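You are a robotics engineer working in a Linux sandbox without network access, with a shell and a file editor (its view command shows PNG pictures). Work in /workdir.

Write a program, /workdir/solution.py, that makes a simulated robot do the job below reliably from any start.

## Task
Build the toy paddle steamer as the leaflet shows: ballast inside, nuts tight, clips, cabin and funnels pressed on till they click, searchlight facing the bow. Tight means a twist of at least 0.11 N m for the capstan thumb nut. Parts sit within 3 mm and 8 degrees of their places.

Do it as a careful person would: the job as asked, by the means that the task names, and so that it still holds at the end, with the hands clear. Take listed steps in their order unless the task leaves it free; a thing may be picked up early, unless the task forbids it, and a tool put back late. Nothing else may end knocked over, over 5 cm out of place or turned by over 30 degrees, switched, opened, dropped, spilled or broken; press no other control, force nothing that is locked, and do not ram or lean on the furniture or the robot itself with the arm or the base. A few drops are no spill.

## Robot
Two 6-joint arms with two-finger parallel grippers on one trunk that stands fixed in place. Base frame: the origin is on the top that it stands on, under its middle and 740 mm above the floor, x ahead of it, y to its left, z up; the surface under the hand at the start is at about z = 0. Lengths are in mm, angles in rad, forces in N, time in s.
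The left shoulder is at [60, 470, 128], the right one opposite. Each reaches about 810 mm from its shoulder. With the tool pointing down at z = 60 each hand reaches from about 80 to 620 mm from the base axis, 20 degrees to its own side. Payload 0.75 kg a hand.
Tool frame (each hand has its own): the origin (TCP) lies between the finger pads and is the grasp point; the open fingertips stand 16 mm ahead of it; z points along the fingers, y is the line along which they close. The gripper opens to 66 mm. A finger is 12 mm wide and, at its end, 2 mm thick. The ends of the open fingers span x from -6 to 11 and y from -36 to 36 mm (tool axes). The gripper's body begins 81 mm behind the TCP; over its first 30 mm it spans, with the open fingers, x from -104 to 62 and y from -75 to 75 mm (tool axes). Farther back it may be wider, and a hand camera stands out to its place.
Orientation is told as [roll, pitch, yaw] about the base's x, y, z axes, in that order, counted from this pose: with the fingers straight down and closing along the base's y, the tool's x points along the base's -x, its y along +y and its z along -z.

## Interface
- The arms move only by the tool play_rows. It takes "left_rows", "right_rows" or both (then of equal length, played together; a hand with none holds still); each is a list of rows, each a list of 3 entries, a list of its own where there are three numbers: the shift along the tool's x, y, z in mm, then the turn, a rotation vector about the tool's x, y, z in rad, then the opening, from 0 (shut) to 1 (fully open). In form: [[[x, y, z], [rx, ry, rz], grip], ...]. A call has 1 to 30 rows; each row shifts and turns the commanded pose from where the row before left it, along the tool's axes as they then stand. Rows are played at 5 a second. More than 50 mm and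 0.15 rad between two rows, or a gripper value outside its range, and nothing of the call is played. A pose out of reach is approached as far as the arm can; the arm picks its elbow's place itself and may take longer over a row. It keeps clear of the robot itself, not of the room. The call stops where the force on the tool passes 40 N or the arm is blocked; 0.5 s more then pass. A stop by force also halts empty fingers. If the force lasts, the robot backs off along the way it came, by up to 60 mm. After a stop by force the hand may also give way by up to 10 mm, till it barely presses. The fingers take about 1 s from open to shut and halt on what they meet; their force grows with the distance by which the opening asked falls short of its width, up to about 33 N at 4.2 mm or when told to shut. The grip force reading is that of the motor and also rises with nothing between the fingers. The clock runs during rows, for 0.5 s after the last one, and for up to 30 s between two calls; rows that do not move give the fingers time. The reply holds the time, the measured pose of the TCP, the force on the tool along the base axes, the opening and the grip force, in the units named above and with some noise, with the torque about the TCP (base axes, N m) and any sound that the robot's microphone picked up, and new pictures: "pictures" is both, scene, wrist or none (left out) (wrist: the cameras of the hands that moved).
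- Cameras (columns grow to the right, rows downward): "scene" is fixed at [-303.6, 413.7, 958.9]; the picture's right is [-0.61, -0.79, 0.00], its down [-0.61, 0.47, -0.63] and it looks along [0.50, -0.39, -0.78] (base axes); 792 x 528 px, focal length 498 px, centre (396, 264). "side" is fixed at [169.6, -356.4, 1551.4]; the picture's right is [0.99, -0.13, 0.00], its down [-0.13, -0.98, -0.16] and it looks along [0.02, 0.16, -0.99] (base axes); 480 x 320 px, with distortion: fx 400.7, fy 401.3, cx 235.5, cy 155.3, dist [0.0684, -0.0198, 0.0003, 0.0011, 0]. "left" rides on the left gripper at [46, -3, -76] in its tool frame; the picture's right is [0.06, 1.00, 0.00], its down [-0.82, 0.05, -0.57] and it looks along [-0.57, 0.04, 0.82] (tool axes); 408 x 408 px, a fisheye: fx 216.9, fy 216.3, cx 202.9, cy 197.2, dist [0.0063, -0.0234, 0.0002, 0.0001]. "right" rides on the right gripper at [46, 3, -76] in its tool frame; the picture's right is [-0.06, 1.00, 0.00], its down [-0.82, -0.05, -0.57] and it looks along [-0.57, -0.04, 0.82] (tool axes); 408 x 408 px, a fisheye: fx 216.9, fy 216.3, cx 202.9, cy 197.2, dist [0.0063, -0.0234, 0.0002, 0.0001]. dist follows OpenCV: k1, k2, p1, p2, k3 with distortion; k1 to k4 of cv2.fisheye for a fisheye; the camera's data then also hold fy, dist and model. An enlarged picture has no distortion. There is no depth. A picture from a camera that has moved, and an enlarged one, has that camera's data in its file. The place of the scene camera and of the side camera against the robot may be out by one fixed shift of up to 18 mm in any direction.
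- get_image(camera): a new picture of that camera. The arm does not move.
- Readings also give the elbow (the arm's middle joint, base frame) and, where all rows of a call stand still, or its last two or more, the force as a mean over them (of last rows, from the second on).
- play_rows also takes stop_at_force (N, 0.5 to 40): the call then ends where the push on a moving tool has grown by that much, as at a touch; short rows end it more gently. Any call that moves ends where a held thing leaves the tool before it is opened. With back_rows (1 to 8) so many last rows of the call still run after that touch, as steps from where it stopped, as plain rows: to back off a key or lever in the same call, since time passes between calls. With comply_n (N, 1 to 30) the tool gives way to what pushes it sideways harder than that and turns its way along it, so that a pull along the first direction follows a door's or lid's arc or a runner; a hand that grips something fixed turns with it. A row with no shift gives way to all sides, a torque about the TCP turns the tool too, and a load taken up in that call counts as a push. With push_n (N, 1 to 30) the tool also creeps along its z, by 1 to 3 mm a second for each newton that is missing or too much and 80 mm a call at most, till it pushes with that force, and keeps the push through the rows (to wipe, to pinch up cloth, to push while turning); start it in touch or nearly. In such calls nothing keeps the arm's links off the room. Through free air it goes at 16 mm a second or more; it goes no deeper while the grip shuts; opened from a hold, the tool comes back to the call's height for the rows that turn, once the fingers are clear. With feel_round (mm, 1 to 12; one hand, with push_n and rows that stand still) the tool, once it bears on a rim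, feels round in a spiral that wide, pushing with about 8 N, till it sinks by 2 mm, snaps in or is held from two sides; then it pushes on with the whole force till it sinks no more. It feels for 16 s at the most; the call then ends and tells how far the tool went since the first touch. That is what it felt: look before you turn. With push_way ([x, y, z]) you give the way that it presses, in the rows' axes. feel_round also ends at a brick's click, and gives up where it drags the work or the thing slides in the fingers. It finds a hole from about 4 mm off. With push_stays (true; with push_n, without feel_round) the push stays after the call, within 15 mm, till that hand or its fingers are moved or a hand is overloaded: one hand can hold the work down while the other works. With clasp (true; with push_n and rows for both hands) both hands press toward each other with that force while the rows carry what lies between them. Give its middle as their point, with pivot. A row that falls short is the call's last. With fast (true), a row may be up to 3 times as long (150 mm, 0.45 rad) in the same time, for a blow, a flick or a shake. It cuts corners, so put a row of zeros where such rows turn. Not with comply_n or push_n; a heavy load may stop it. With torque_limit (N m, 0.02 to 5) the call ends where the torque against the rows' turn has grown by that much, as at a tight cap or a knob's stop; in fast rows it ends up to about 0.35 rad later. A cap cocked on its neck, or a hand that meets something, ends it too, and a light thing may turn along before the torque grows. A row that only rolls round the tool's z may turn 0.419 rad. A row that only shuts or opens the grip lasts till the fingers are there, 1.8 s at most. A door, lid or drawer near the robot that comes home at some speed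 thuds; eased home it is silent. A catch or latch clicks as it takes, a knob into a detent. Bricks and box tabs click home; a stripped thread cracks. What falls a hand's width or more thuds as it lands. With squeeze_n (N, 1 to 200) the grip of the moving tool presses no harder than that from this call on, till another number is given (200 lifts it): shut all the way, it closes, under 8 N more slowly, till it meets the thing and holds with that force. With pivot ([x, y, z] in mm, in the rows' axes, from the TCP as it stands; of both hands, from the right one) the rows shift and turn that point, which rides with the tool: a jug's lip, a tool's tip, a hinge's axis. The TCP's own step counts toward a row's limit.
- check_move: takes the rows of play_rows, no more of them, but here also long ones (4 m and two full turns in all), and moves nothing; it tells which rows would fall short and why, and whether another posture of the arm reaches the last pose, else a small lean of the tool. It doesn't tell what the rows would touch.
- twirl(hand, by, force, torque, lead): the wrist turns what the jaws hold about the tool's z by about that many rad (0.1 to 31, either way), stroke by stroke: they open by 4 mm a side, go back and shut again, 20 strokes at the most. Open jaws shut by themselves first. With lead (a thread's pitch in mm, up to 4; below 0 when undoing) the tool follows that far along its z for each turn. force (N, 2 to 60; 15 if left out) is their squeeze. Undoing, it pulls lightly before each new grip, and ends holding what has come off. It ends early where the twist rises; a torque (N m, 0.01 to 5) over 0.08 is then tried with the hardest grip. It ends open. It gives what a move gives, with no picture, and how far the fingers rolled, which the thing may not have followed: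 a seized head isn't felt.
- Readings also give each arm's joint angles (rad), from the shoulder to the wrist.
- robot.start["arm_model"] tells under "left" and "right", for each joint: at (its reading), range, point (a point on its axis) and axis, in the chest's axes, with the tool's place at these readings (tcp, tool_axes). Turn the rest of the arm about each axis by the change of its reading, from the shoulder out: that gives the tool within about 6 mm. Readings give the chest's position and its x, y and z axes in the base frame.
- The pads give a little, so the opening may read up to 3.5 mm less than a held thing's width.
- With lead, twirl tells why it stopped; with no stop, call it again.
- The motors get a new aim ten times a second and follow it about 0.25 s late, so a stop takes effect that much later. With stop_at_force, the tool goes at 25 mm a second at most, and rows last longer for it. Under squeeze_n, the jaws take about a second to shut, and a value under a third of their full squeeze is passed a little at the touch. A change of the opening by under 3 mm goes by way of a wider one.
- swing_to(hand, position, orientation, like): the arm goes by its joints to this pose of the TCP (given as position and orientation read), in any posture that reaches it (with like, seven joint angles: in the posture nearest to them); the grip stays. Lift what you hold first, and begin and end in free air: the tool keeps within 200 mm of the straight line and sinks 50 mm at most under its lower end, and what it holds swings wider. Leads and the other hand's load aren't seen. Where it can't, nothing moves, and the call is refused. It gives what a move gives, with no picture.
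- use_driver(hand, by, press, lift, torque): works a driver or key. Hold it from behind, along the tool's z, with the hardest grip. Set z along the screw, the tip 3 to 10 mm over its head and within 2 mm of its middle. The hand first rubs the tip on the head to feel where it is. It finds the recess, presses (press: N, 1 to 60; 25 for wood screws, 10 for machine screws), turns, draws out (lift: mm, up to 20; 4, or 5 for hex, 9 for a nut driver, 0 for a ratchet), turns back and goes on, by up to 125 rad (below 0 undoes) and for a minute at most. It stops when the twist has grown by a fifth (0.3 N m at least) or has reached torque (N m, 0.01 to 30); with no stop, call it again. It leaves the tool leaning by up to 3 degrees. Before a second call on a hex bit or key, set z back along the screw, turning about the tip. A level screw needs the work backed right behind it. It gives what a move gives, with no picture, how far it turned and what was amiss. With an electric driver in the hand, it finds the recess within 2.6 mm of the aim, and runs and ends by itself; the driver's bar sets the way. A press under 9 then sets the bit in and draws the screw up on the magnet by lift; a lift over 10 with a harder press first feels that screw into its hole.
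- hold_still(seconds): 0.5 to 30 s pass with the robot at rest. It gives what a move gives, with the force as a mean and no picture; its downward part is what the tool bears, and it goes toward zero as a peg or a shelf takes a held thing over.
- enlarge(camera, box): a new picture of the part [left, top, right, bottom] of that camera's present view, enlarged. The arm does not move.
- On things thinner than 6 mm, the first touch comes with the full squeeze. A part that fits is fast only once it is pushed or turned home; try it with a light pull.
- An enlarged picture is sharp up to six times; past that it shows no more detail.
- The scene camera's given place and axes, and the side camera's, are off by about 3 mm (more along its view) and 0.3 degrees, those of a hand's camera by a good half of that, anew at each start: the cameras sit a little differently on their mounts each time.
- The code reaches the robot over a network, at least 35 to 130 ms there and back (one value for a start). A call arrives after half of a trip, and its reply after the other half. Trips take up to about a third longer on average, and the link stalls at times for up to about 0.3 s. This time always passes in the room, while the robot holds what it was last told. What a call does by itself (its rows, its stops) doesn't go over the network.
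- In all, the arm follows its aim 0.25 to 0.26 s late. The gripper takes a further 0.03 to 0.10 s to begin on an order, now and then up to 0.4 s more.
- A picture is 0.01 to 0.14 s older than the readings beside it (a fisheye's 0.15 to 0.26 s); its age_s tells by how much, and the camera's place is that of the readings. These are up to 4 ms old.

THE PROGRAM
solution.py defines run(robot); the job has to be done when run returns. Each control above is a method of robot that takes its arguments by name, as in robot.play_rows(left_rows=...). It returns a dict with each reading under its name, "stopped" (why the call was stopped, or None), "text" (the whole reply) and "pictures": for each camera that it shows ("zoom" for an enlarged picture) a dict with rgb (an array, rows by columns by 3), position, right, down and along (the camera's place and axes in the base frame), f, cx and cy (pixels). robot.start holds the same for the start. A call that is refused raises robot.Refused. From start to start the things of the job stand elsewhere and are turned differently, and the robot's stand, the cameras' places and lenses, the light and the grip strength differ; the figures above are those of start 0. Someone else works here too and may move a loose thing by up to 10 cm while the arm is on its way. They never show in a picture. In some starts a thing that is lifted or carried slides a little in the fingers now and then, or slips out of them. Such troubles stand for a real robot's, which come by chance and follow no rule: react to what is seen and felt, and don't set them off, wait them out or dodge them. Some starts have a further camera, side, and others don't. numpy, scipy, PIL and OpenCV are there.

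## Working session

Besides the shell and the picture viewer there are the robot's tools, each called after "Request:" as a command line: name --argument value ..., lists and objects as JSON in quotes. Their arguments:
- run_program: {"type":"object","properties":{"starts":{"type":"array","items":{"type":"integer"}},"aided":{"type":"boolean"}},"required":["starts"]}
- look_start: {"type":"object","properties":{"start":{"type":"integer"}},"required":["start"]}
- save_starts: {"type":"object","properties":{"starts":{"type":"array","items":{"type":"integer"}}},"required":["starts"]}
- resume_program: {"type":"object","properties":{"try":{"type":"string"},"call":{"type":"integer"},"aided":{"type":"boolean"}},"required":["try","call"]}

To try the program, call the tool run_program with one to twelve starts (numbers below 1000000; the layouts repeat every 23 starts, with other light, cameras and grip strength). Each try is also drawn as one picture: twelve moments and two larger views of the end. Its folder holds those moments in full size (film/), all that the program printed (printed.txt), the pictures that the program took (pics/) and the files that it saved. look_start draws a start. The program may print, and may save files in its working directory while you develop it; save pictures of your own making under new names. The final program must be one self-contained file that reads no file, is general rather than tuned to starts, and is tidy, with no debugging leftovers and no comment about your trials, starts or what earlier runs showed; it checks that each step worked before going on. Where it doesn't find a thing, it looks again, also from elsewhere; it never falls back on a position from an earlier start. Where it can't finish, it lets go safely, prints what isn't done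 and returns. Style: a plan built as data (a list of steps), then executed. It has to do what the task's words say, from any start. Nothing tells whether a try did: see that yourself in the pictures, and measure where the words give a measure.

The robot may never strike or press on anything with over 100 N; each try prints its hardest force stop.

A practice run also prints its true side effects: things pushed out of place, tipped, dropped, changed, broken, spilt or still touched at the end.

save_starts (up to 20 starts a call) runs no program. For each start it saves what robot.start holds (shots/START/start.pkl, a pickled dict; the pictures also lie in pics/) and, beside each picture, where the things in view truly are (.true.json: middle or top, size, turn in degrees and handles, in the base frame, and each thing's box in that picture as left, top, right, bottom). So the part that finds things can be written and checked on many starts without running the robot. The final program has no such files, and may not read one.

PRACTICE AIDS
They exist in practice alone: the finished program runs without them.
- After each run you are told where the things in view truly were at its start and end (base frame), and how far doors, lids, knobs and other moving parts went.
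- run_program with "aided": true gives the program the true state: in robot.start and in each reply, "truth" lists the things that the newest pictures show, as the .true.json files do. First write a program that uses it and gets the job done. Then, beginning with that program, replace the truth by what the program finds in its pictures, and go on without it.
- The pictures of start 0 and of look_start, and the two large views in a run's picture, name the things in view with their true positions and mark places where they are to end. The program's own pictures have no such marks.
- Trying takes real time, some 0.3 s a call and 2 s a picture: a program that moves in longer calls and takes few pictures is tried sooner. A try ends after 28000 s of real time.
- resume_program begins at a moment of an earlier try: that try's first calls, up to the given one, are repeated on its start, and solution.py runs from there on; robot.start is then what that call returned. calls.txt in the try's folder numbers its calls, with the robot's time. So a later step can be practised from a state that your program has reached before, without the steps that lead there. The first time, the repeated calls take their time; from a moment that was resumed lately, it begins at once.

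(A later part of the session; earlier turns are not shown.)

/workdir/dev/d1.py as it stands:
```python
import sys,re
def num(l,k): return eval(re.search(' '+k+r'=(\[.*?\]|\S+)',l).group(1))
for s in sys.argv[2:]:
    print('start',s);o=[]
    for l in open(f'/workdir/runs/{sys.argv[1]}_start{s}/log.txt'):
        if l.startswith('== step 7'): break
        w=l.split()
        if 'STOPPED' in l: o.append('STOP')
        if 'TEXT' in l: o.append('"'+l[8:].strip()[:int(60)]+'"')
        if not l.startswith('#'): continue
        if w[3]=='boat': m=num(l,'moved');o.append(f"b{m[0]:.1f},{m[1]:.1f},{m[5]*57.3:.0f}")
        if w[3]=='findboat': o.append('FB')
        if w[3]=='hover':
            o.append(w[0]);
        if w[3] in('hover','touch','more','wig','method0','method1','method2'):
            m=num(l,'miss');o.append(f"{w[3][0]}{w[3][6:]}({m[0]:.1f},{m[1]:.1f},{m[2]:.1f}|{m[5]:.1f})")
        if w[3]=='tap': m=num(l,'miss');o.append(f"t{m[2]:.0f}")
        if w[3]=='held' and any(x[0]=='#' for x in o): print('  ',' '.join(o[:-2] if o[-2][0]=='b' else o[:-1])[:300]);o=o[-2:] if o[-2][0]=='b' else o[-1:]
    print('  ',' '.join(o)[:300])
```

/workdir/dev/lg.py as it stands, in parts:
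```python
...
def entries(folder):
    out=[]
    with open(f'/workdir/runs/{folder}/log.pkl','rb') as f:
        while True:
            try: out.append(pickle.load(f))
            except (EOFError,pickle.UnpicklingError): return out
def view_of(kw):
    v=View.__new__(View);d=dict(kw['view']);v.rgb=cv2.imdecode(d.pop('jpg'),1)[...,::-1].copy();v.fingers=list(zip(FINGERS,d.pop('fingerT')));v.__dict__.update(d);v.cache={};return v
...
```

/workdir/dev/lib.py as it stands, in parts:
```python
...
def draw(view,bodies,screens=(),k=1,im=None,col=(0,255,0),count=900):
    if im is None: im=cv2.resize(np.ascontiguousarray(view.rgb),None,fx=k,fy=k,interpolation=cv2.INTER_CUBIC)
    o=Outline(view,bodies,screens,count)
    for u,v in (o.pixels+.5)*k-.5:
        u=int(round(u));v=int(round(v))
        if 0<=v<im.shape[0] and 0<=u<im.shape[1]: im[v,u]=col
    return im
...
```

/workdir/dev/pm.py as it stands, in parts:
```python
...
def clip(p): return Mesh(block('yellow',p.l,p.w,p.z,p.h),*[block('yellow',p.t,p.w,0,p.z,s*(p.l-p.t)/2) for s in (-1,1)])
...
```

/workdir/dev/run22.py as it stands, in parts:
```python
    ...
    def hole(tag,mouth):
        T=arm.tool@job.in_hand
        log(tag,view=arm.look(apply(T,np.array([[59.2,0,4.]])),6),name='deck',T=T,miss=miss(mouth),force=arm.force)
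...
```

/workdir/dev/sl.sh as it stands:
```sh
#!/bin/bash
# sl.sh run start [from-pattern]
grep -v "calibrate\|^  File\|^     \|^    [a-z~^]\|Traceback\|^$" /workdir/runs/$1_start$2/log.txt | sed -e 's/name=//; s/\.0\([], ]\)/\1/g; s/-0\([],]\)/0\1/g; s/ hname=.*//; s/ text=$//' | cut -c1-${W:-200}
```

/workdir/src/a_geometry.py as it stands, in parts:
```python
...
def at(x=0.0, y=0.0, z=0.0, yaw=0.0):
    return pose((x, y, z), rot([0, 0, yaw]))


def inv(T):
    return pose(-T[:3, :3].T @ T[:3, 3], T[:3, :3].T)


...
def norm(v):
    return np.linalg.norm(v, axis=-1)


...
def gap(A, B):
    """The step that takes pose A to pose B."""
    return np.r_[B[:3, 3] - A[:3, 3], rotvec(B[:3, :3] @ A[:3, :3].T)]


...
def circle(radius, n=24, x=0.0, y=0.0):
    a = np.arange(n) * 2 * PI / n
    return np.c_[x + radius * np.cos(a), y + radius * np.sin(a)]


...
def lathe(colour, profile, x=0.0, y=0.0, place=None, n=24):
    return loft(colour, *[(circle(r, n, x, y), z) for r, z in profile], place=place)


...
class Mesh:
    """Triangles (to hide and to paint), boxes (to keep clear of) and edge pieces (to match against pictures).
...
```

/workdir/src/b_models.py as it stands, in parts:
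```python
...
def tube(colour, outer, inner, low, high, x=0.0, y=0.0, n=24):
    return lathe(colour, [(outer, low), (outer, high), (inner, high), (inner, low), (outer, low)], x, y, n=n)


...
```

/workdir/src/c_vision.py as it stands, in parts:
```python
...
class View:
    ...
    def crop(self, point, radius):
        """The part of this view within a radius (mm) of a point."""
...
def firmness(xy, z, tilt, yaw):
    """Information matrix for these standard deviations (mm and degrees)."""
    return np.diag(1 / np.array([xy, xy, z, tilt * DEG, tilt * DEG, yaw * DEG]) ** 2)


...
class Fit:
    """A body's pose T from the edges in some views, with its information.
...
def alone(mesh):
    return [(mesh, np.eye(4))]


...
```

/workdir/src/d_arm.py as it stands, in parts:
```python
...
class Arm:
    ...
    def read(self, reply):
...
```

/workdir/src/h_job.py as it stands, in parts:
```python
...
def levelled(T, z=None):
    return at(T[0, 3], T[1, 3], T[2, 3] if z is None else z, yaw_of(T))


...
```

```bash
cd /workdir && for s in 8 10 2; do echo "--- $s"; grep -n "== step\|TEXT\|press \|dip \|trim " runs/022_start$s/log.txt | awk '/== step 9/{p=1} p' | sed -e 's/name=//; s/\.0\([], ]\)/\1/g' | cut -d: -f2- | cut -c1-150 | grep -v trim | head -52; done
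```

```text
--- 8
== step 9 cabin call 691 t 1055 cpu 33
#260 t1088 c713 dip cabin miss=[-0.75,0.52,-7.98,-1.05,1.28,-0.09]
   TEXT heard: snap
#261 t1090 c714 press newtons=8 left=0.42 force=[-0.64,-3.39,11.02] heard=heard: snap
== step 10 port funnel call 720 t 1096 cpu 34
#274 t1125 c740 dip funnel miss=[0.76,-0.62,-1.86,-0.67,0.05,-0.1]
#275 t1128 c742 dip funnel miss=[0.94,0.36,-9.22,-1.38,0.9,-0.1]
   TEXT heard: snap
#276 t1130 c743 press newtons=8 left=-1.63 force=[0.58,1.94,6.05] heard=heard: snap
== step 12 wheelhouse call 749 t 1136 cpu 35
#290 t1169 c769 dip wheelhouse miss=[0.34,0.03,-6.58,-0.69,0.81,-0]
#291 t1171 c770 press newtons=2 left=1.43 force=[-2.94,-3.36,4.9] heard=
== step 13 port crown call 779 t 1181 cpu 37
   TEXT heard: pop
#306 t1214 c800 dip crown miss=[0.37,0.24,-6.75,-1.86,1.23,-0.01]
#307 t1216 c801 press newtons=2 left=2.26 force=[1.21,2.75,5.27] heard=heard: pop
== step 15 roof call 807 t 1221 cpu 38
   TEXT heard: snap
#320 t1257 c831 dip roof miss=[-0.25,0.39,-6.6,-1.21,0.91,0.03]
#321 t1259 c832 press newtons=2 left=-0.6 force=[-2.06,-2.73,2.04] heard=heard: snap
== step 16 mast call 838 t 1265 cpu 39
#334 t1294 c858 dip mast miss=[-0.28,-0.11,-10.31,-1.79,0.63,0.08]
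#335 t1298 c860 press newtons=2 left=2.36 force=[0.95,1.77,0.5] heard=
== step 17 searchlight call 866 t 1304 cpu 40
#349 t1338 c887 dip searchlight miss=[0.54,-0.33,-7.19,-1.95,-0.14,0.16]
   TEXT heard: pop
#350 t1340 c888 press newtons=8 left=2.38 force=[1.1,1.11,12.98] heard=heard: pop
#351 t1342 c889 press newtons=14 left=2.27 force=[-0.72,-2.33,17.95] heard=heard: pop
#352 t1348 c891 press newtons=20 left=1.5 force=[-0.06,-1.3,26.08] heard=heard: pop
#353 t1353 c893 press newtons=26 left=0.46 force=[0.31,-0.21,31.85] heard=heard: pop
   TEXT heard: snap
#360 t1378 c912 dip searchlight miss=[2.03,-1.25,-3.28,-0.68,1.97,-0.15]
#361 t1382 c914 dip searchlight miss=[1.34,-1.84,-3.19,-0.91,1.76,-0.18]
#362 t1387 c917 dip searchlight miss=[1.78,-1.98,-2.52,-0.75,1.7,-0.37]
#369 t1402 c930 dip searchlight miss=[-0.59,0.42,-8.22,-2.01,1.22,0.02]
#370 t1404 c931 press newtons=8 left=1.24 force=[1.21,2.42,13.45] heard=
   TEXT heard: pop
#371 t1406 c932 press newtons=14 left=0.53 force=[-0.02,-0.24,19] heard=heard: pop
#372 t1411 c934 press newtons=20 left=0.02 force=[4.26,6.75,30.24] heard=heard: pop
#373 t1416 c936 press newtons=26 left=-1.92 force=[-1.51,-2.23,28.02] heard=heard: pop
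   TEXT heard: snap
#380 t1440 c953 dip searchlight miss=[0.91,1.16,-8.31,-1.22,1.8,-0.14]
#381 t1442 c954 press newtons=8 left=1.18 force=[1.13,1.38,9.95] heard=
   TEXT heard: pop
#382 t1444 c955 press newtons=14 left=0.66 force=[2.33,3.92,20.64] heard=heard: pop
#383 t1449 c957 press newtons=20 left=0.55 force=[2.57,2.56,26.27] heard=heard: pop
#384 t1454 c959 press newtons=26 left=0.53 force=[-2.08,-3.63,29.24] heard=heard: pop
   TEXT heard: snap
#391 t1474 c974 dip searchlight miss=[0.82,-1.51,-7.92,-1.09,0.28,0.01]
#392 t1476 c975 press newtons=8 left=1.7 force=[-1.45,-3.76,12.18] heard=
   TEXT heard: pop
#393 t1478 c976 press newtons=14 left=1.26 force=[-0.86,-1.87,19.39] heard=heard: pop
--- 10
== step 9 cabin call 738 t 1146 cpu 35
#272 t1190 c764 dip cabin miss=[-0.79,0.45,-9.93,-1.82,0.24,0.03]
   TEXT heard: snap
#273 t1192 c765 press newtons=8 left=-1.77 force=[-4.76,-10.34,6.88] heard=heard: snap
== step 10 port funnel call 771 t 1198 cpu 36
#286 t1242 c800 dip funnel miss=[1.38,-0.06,-9.66,-0.86,0.57,-0.38]
   TEXT heard: snap
#287 t1244 c801 press newtons=8 left=-0.66 force=[-3.43,-7.79,3.54] heard=heard: snap
== step 12 wheelhouse call 807 t 1250 cpu 37
#300 t1292 c833 dip wheelhouse miss=[0.4,0.83,-6.45,-0.75,0.57,0.19]
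#301 t1294 c834 press newtons=2 left=1.5 force=[1.09,0.16,1.32] heard=
== step 13 port crown call 840 t 1300 cpu 38
   TEXT heard: pop
#314 t1333 c863 dip crown miss=[0.17,-0.14,-7.79,-0.97,0.36,-0.16]
#315 t1335 c864 press newtons=2 left=1.66 force=[-2.7,-5.28,-1.38] heard=heard: pop
== step 15 roof call 870 t 1341 cpu 39
#328 t1374 c891 dip roof miss=[1.1,-0.34,-5.51,-0.74,0.54,-0.21]
#329 t1377 c892 press newtons=2 left=0.19 force=[-2.5,-3.88,-0.37] heard=
== step 16 mast call 898 t 1382 cpu 40
#354 t1452 c964 dip mast miss=[0.21,-0.52,-4.59,-0.45,0.33,0.02]
#355 t1456 c966 press newtons=2 left=0.82 force=[-0.25,-1.59,1.99] heard=
== step 17 searchlight call 972 t 1466 cpu 43
#368 t1498 c992 dip searchlight miss=[1.18,-0.29,-7.5,-0.62,0.49,-0.19]
#369 t1500 c993 press newtons=8 left=2.1 force=[0.74,1.86,15.87] heard=
   TEXT heard: pop
#370 t1502 c994 press newtons=14 left=1.69 force=[-1.69,-3.25,15.79] heard=heard: pop
#371 t1508 c996 press newtons=20 left=-0.89 force=[0.66,0.75,25.01] heard=heard: pop
#372 t1513 c998 press newtons=26 left=-1.29 force=[1.54,1.46,37.01] heard=heard: pop
   TEXT heard: snap
== step 18 basket call 1011 t 1533 cpu 45
#389 t1590 c1043 dip basket miss=[-0.61,-0.6,2.5,-1.68,-0.13,0.08]
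#390 t1594 c1045 dip basket miss=[-3.55,-0.17,2.49,-1.22,-0.59,-0.47]
#391 t1600 c1048 dip basket miss=[-3.64,0.16,2.38,-1.33,-0.52,-0.58]
#398 t1615 c1061 dip basket miss=[0.27,-1.82,-7.76,-0.72,0.75,0.41]
#399 t1619 c1063 press newtons=2 left=2.64 force=[-0.31,-0.49,1.79] heard=
== step 19 pennant call 1069 t 1625 cpu 46
#412 t1662 c1090 dip pennant miss=[0.58,-0.2,-9.46,-1.03,0.97,0.01]
#413 t1666 c1092 press newtons=2 left=1.3 force=[4.79,8.43,9.14] heard=
== step 20  call 1098 t 1672 cpu 47
--- 2
== step 9 cabin call 655 t 990 cpu 31
#242 t1062 c697 dip cabin miss=[-0.11,-0.1,-9.57,0.87,0.33,0.04]
   TEXT heard: snap
#243 t1065 c698 press newtons=8 left=-0.49 force=[1.14,-2.4,13.36] heard=heard: snap
== step 10 port funnel call 704 t 1070 cpu 34
#256 t1112 c730 dip funnel miss=[0.84,0.68,-1.79,0.2,0.15,-0.11]
#257 t1115 c732 dip funnel miss=[0.87,0.38,-8.34,-0.34,0.58,-0.11]
   TEXT heard: snap
#258 t1117 c733 press newtons=8 left=0.21 force=[1.41,2.02,10.9] heard=heard: snap
   TEXT heard: pop
== step 12 wheelhouse call 739 t 1124 cpu 35
   TEXT heard: snap
#272 t1162 c763 dip wheelhouse miss=[0.75,0.52,-6.88,-0.12,0.94,-0.01]
#273 t1164 c764 press newtons=2 left=1.22 force=[-4.69,-6.38,1.07] heard=heard: snap
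== step 13 port crown call 770 t 1170 cpu 36
   TEXT heard: pop
#287 t1218 c793 dip crown miss=[-0.67,-0.43,-10.63,-2.09,0.92,-0.18]
#288 t1220 c794 press newtons=2 left=-1.93 force=[0.5,0.47,1.99] heard=
#306 t1266 c825 dip crown miss=[0.48,0.54,-9.75,-1.01,0.85,-0.16]
#307 t1268 c826 press newtons=2 left=-0.94 force=[-2.81,-3.43,-0.97] heard=
```

```bash
cd /workdir && cat runs/*/log.txt | grep -a "TEXT" | sed 's/[0-9.-]\+/N/g' | sort | uniq -c | sort -rn | head -12 | cut -c1-200; head -5 runs/022_start8/calls.txt | cut -c1-200; for s in 7 8 10 13 2 5; do echo "--- $s $(grep -a 'plan name=deck' runs/022_start$s/log.txt | cut -d' ' -f6-9 | tr '\n' ';')"; grep -a " hover " runs/022_start$s/log.txt | cut -d' ' -f1 | tr '\n' ' '; echo; done; cat dev/lg.py
```

```text
     44    TEXT heard: snap
     16    TEXT heard: pop
     10    TEXT the left tool went since the first touch: [N, N, N]
      7    TEXT left hand out of reach, approached as far as the arm can: row N (row N: joint N at its end (N is at the shoulder); short by N mm and N rad)
      2    TEXT the right tool went since the first touch: [N, N, N]
      1    TEXT the left upper arm leant on something, up to N N / hardest press of base, trunk or arm so far: N N
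      1    TEXT right hand out of reach, approached as far as the arm can: row N (row N: the arm would meet the robot's body; short by N mm and N rad)
1 2.0 s play_rows
2 4.0 s play_rows
3 4.0 s get_image
4 4.2 s enlarge
5 4.2 s enlarge
--- 7 cost=0.47 lean=0.0 yaw=0.0 side=left;
#45 #54 #63 #76 #85 #94 #113 #122 #132 
--- 8 cost=14.81 lean=0.0 yaw=0.0 side=left;cost=0.04 lean=0.0 yaw=180.0 side=right;
#52 #65 #75 #85 #95 #106 #116 #131 #141 
--- 10 cost=0.12 lean=0.0 yaw=180.0 side=left;
#45 #80 #89 #98 #112 #121 #132 #141 #151 
--- 13 cost=0.09 lean=0.0 yaw=0.0 side=left;
#45 #56 #66 #102 #112 #122 #158 #168 #178 
--- 2 cost=0.06 lean=0.0 yaw=0.0 side=left;
#43 #62 #71 #80 #89 #98 #107 #116 #125 
--- 5 cost=0.66 lean=-10.0 yaw=0.0 side=left;
#46 #56 #73 #82 #92 #119 #128 
exec(open('/workdir/dev/lib.py').read())
def entries(folder):
    out=[]
    with open(f'/workdir/runs/{folder}/log.pkl','rb') as f:
        while True:
            try: out.append(pickle.load(f))
            except (EOFError,pickle.UnpicklingError): return out
def view_of(kw):
    v=View.__new__(View);d=dict(kw['view']);v.rgb=cv2.imdecode(d.pop('jpg'),1)[...,::-1].copy();v.fingers=list(zip(FINGERS,d.pop('fingerT')));v.__dict__.update(d);v.cache={};return v
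def picture(tag,kw,size=None,lines=True):
    v=view_of(kw);k=size/v.size[0]
    im=cv2.resize(v.rgb,None,fx=k,fy=k,interpolation=cv2.INTER_CUBIC if k>1 else cv2.INTER_AREA)
    if not lines: return im
    bodies=[]
    if 'things' in kw: bodies=[(MESHES[n],T) for n,T,s in kw['things']]
    elif 'T' in kw: bodies=[(MESHES[kw.get('name','hull')],kw['T'])]
    held=[(MESHES[kw['hname']],kw['held'])] if 'held' in kw else []
    for b in bodies:
        try: draw(v,[b],v.fingers+held+[x for x in bodies if x is not b and x[0] not in (MESHES['hull tray'],MESHES['fittings tray'])],k,im,count=500)
        except Exception as e: pass
    for b in held: draw(v,[b],v.fingers,k,im,col=(255,0,255),count=500)
    if 'things' in kw and tag in('scene','inspect'):
        for n,T,s in kw['things']:
            u=v.project(T[:3,3])*k
            if np.all(np.abs(u)<5000): cv2.putText(im,f'{n} {s:.2f}',(int(u[0])+8,int(u[1])+18),0,.45,(255,255,0),1,cv2.LINE_AA)
    return im
if __name__=='__main__' and len(sys.argv)>2 and sys.argv[0].endswith('lg.py'):
    # lg.py folder n1 n2 ... | folder:n ...
    n=sum(a.isdigit() for a in sys.argv[1:]);ims=[];folder=None;cache={};lines=True;W=1600
    for a in sys.argv[1:]:
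        if a=='raw': lines=False;continue
        if a.startswith('w='): W=int(a[2:]);continue
        if '_start' in a: folder=a;continue
        if folder not in cache: cache[folder]=entries(folder)
        cols=min(n,{4:2 if W<1300 else 4,5:3,6:3,9:3}.get(n,4));a=max(i for i in range(int(a)+1) if 'view' in cache[folder][i][1]);tag,kw=cache[folder][a];im=picture(tag,kw,min(W//cols,1600 if tag=='scene' else 800),lines=lines)
        cv2.putText(im,f'{folder[:3]}/{folder[9:]} #{a} {tag}',(5,15),0,.5,(255,255,255),1,cv2.LINE_AA);ims.append(im)
    h,w=ims[0].shape[:2]
    ims=[cv2.resize(i,(w,h),interpolation=cv2.INTER_AREA) for i in ims];ims+=[ims[0]*0]*(-len(ims)%cols)
    cv2.imwrite('/workdir/pics/m.png',np.vstack([np.hstack(ims[i:i+cols]) for i in range(0,len(ims),cols)])[...,::-1])
def pic(path):
    d=json.load(open(path.replace('.png','.json')));d['rgb']=cv2.imread(path)[...,::-1].copy();return d
class Fake:
    def __init__(s,folder,n): s.f,s.n=folder,n
    def get_image(s,camera): return dict(pictures=dict(scene=pic(f'{s.f}/pics/{s.n:03d}_scene.png')))
    def enlarge(s,camera,box): s.n+=1;return dict(pictures=dict(zoom=pic(f'{s.f}/pics/{s.n:03d}_zoom.png')))
def restored(folder,state,shot=None):
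    g=dict(globals());exec(open('/workdir/dev/logs.py').read(),g);folder='/workdir/runs/'+folder
    n=None if shot is None else sorted(int(os.path.basename(p)[:-10]) for p in glob.glob(folder+'/pics/*_scene.png'))[shot]
    job=g['load_state'](Fake(folder,n),folder,state)
    if shot is None: return job
    job.park=lambda a:None
    for a in job.arms: a.told=job.parking(a)-a.offsets
    return job,job.scene_view()
```

```bash
cd /workdir && python3 dev/lg.py 022_start8 52 65 75 85 95 106 022_start10 45 80 89 98 112 121 raw w=1400; python3 dev/d1.py 2>/dev/null | grep -A12 "start10\|start8" | cut -c1-190 | head -30
```

```text
(no output)
```

View /workdir/pics/m.png

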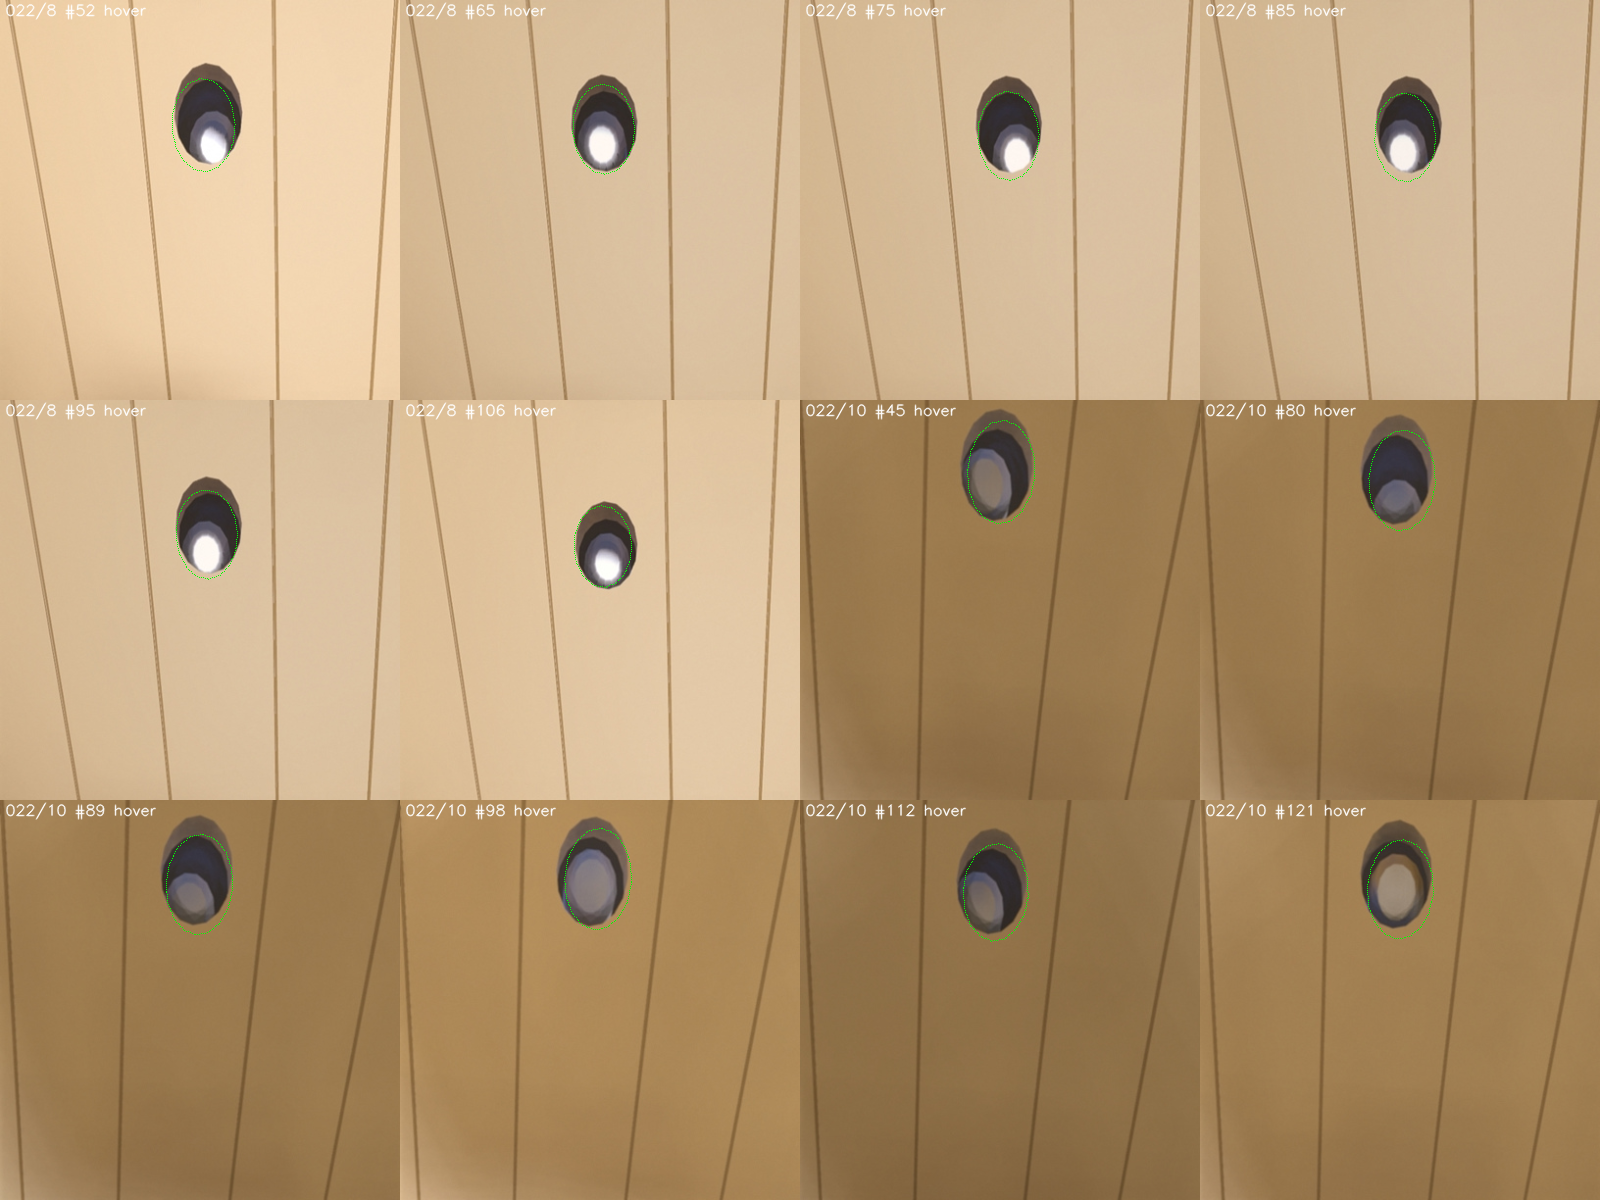

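```bash
cd /workdir && cat dev/ed.py; cat > dev/s1.py <<'EOF'
exec(open('/workdir/dev/lg.py').read().split("if __name__")[0])
import time
PLATE=Mesh(tube("tan",30,3.55,0,4));RIM=Mesh(tube("tan",30,3.25,0,4))
TIP=Mesh(lathe("steel",[(2.9,-14),(2.9,-1.1),(1.85,0),(0,0)]))
ims=[]
for f in ('022_start8','022_start10'):
  for n,(tag,kw) in enumerate(entries(f)):
    if tag!='hover': continue
    t=time.time()
    v=view_of(kw);T=kw['T'];m=kw['miss'];hole=T@at(59.2)
    c=v.crop(hole[:3,3],8)
    h=max((Fit([c],alone(PLATE),hole@at(x,y),firmness(2,.3,.1,.1),reach=(1,.6,.3)) for x,y in np.r_[[[0,0]],circle(1,6)]),key=lambda f:f.support)
    z=-m[2]+np.radians(m[4])*59
    fits=[Fit([c],alone(TIP),levelled(h.T)@at(x,y,z),firmness(2,.3,.1,.1),screens=[(RIM,h.T)],reach=(.8,.5,.3)) for x,y in np.r_[[[0,0]],circle(1,6),circle(2,12),circle(3,18)]]
    rate=lambda f:(f.support-.45)*f.seen**.5
    fits.sort(key=lambda f:-rate(f));s=fits[0];other=[x for x in fits if norm(gap(x.T,s.T)[:2])>.5][0]
    print(f,n,'hole',(inv(hole)@h.T)[:3,3].round(2),round(h.support,2),'stud',(inv(levelled(h.T))@s.T)[:3,3].round(2),round(s.support,2),s.seen,round(rate(s),1),'next',round(rate(other),1),round(other.support,2),'told',(-m[:2]).round(1),round(time.time()-t,1))
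    k=260/c.size[0];im=cv2.resize(np.clip(c.rgb*1.3,0,255).astype(np.uint8),None,fx=k,fy=k,interpolation=cv2.INTER_CUBIC)
    draw(c,[(PLATE,h.T)],[],k,im,count=100);draw(c,[(TIP,s.T)],[(RIM,h.T)],k,im,col=(255,0,255),count=100);ims.append(cv2.resize(im,(260,260)))
ims+=[ims[0]*0]*(-len(ims)%6)
cv2.imwrite('/workdir/pics/m.png',np.vstack([np.hstack(ims[i:i+6]) for i in range(0,len(ims),6)])[...,::-1])
EOF
python3 dev/s1.py
```

```text
def edit(p,*pairs):
    p='/workdir/'+p;s=open(p).read()
    for a,b in pairs:
        if isinstance(a,tuple):
            i=s.index(a[0]);j=s.index(a[1],i) if a[1] else len(s);s=s[:i]+b+s[j:]
        else:
            assert s.count(a)==1,(p,a,s.count(a));s=s.replace(a,b)
    open(p,'w').write(s)
022_start8 52 hole [ 0.8  -0.59  0.09] 1.0 stud [ 1.   -0.22 -9.26] 0.94 85 4.5 next 3.4 0.86 told [1. 0.] 0.2
022_start8 65 hole [ 0.48 -0.1   0.04] 1.01 stud [ 1.14  0.59 -5.88] 0.93 109 5.0 next 2.2 0.66 told [1.2 1.1] 0.2
022_start8 75 hole [ 0.86 -0.12  0.12] 1.0 stud [ 0.08 -0.58 -5.31] 0.97 71 4.4 next 2.9 0.75 told [ 0.3 -0. ] 0.2
022_start8 85 hole [ 0.96 -0.48  0.1 ] 1.0 stud [ 0.6   1.04 -5.76] 0.89 80 4.0 next 2.1 0.7 told [0.8 1.1] 0.2
022_start8 95 hole [ 0.72 -0.28  0.05] 1.0 stud [ 0.55  0.61 -5.72] 0.99 83 5.0 next 3.8 0.89 told [0.3 1.3] 0.2
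022_start8 106 hole [ 0.1  -0.43  0.09] 1.0 stud [ 1.68  0.14 -5.12] 0.9 102 4.5 next 3.8 0.87 told [0.9 0.6] 0.1
022_start8 116 hole [0.43 0.03 0.07] 1.0 stud [ 2.34 -0.47 -5.39] 0.9 99 4.5 next 2.2 0.69 told [ 1.  -0.1] 0.1
022_start8 131 hole [0.18 0.11 0.08] 0.99 stud [ 3.22 -0.79 -5.06] 0.95 75 4.3 next 3.0 0.75 told [ 2.  -0.7] 0.1
022_start8 141 hole [ 0.23 -0.1   0.06] 1.0 stud [ 2.16  0.34 -3.83] 0.84 102 3.9 next 3.8 0.84 told [0.8 0.5] 0.2
022_start10 45 hole [0.42 0.49 0.12] 0.99 stud [ 0.51  0.82 -2.62] 0.95 106 5.2 next 3.5 0.77 told [2.1 1.3] 0.2
022_start10 80 hole [0.66 0.62 0.14] 0.98 stud [ 0.6  -0.96 -8.97] 0.82 67 3.0 next 2.6 0.73 told [ 0.1 -0.3] 0.1
022_start10 89 hole [0.91 0.39 0.14] 0.98 stud [ 0.06  0.22 -5.47] 0.94 79 4.3 next 2.8 0.73 told [0.9 0.1] 0.2
022_start10 98 hole [0.46 0.61 0.06] 0.99 stud [ 1.99 -0.35 -5.95] 0.83 134 4.4 next 2.5 0.68 told [0.7 0.4] 0.2
022_start10 112 hole [0.73 0.51 0.08] 0.98 stud [ 0.26  1.03 -2.77] 0.95 87 4.7 next 2.9 0.72 told [-0.   1.7] 0.2
022_start10 121 hole [0.97 0.54 0.15] 0.98 stud [-0.36 -0.26  1.64] 0.96 130 5.8 next 2.1 0.66 told [-0.5  0.6] 0.2
022_start10 132 hole [ 0.79 -0.02  0.11] 0.99 stud [ 0.69  0.12 -2.19] 0.95 125 5.6 next 2.5 0.68 told [-1.   0.6] 0.2
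022_start10 141 hole [0.86 0.29 0.15] 0.95 stud [-0.45 -0.6   3.35] 0.93 131 5.4 next 2.8 0.69 told [-0.5 -1.2] 0.2
022_start10 151 hole [0.64 0.8  0.1 ] 0.98 stud [ 1.28  0.13 -1.25] 0.94 108 5.1 next 3.6 0.77 told [2.  0.7] 0.2
```

View /workdir/pics/m.png

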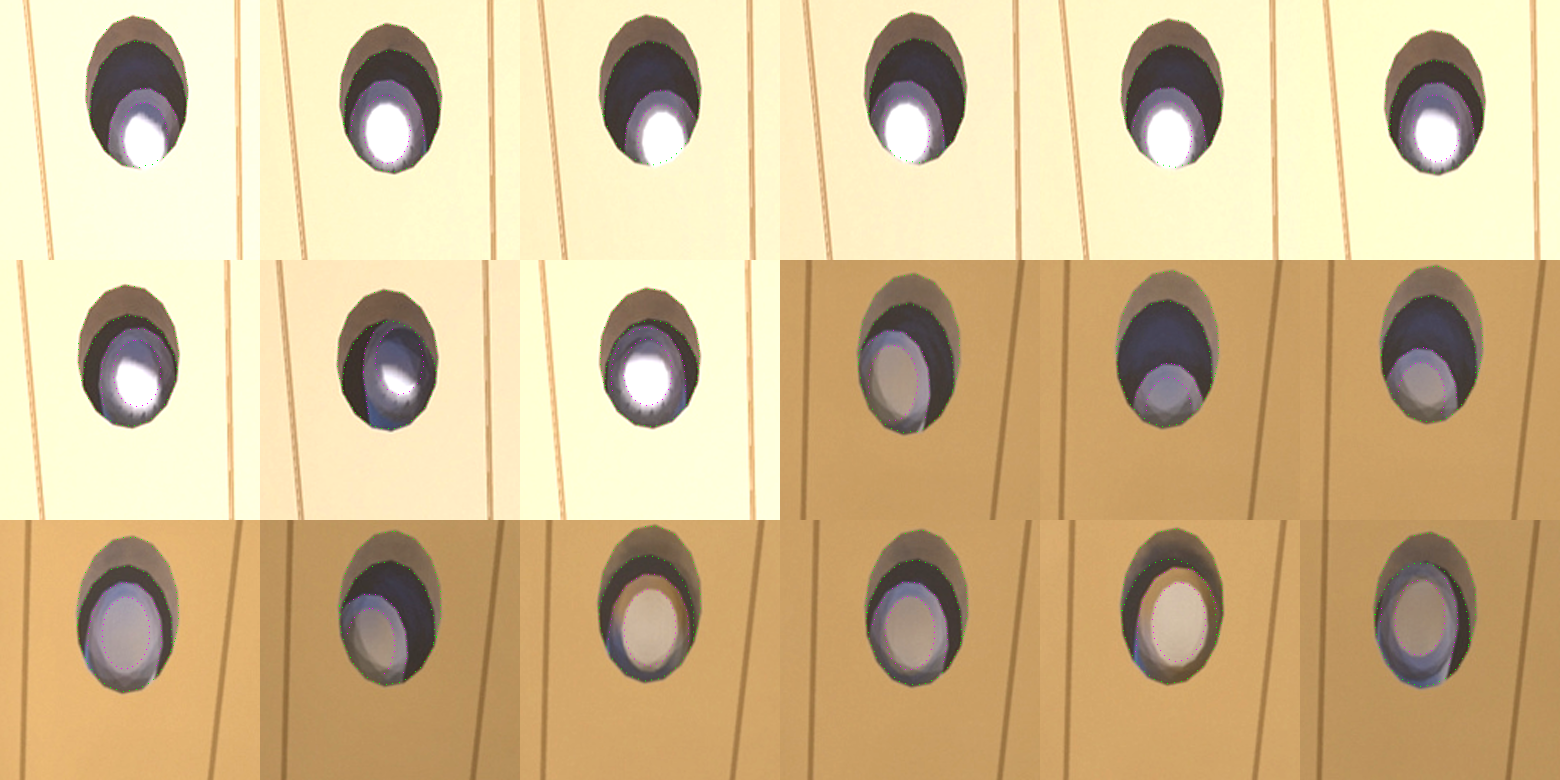

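```bash
cd /workdir && W=190 dev/sl.sh 022 10 | awk '/== step 16/{p=1} /== step 17/{p=0} p' | head -16; W=190 dev/sl.sh 022 7 | grep -B6 -A3 "Missing" | head -24
```

```text
== step 16 mast call 898 t 1382 cpu 40
#332 t1382 c898 plan mast cost=3.87 lean=-10 yaw=285 side=left at=[269.82,516.45,0.26] relay=None
#333 t1390 c901 locate mast score=0.36 moved=[16.13,22.36,-0.71,0.05,-0.1,0.01]
#334 t1390 c901 trouble what=Missing('the mast is not where it was')
#335 t1393 c903 inspect side=left point=[268.67,518.67,0]
#336 t1397 c918 plan mast cost=1.26 lean=-10 yaw=285 side=left at=[291.59,528.32,0.09] relay=None
#337 t1403 c920 locate mast score=0.35 moved=[0.58,-1.77,-0.54,-0.03,-0.02,0]
#338 t1403 c920 trouble what=Missing('the mast is not where it was')
#339 t1405 c922 inspect side=left point=[290.23,526.64,0]
#340 t1409 c937 plan mast cost=11.51 lean=40 yaw=315 side=right at=[398.1,-459.54,-0.26] relay=None
#341 t1414 c939 locate mast score=0.68 moved=[-1.45,-0.92,22.23,0.01,0.02,0]
#342 t1414 c939 plan mast cost=11.51 lean=40 yaw=45 side=right at=[396.65,-460.46,21.97] relay=None
#343 t1418 c941 locate mast score=0.82 moved=[-7.36,2.87,-17.57,0.03,-0.02,0]
#344 t1418 c941 plan mast cost=11.51 lean=40 yaw=30 side=right at=[389.29,-457.59,4.41] relay=None
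#345 t1420 c943 locate mast score=0.83 moved=[-1.54,-1.94,-0.22,-0.02,0.02,0]
#346 t1425 c946 close mast score=0.79 moved=[0.81,-0.59,0.26,0,0,0.05]
#233 t1028 c648 tight friction=0.04 stroke=7 twists=[0.02,0.03,0.04,0.03,-0.04,0.02,0.05,0.09,0.14,0.21,0.29,0.24] z=73.1 heard=
#234 t1035 c653 boat support=0.87 moved=[-4.04,0.61,-0.41,0,0.03,-0.01]
#235 t1035 c654 seat nut support=0.93 paint=0.93 across=1.39 along=-5.73 turn=[11.47,-5.46,-0.43]
== step 9 cabin call 654 t 1035 cpu 30
#236 t1035 c654 plan cabin cost=0 lean=0 yaw=0 side=right at=[444.18,-220.17,-5.28] relay=None
#237 t1042 c657 locate cabin score=0.06 moved=[0.57,1.72,6.41,0.01,0.03,0.06]
#238 t1042 c657 trouble what=Missing('the cabin is not where it was')
#239 t1045 c659 inspect side=right point=[443.47,-220.06,0]
#240 t1045 c659 plan cabin cost=0 lean=0 yaw=0 side=right at=[404.52,-138.23,-2.1] relay=None
#241 t1048 c661 locate cabin score=0.86 moved=[0.71,-1.58,0.59,-0.01,-0.02,0]
```

```bash
cd /workdir && python3 dev/lg.py 022_start10 333 335 341 345 w=1200
```

```text
(no output)
```

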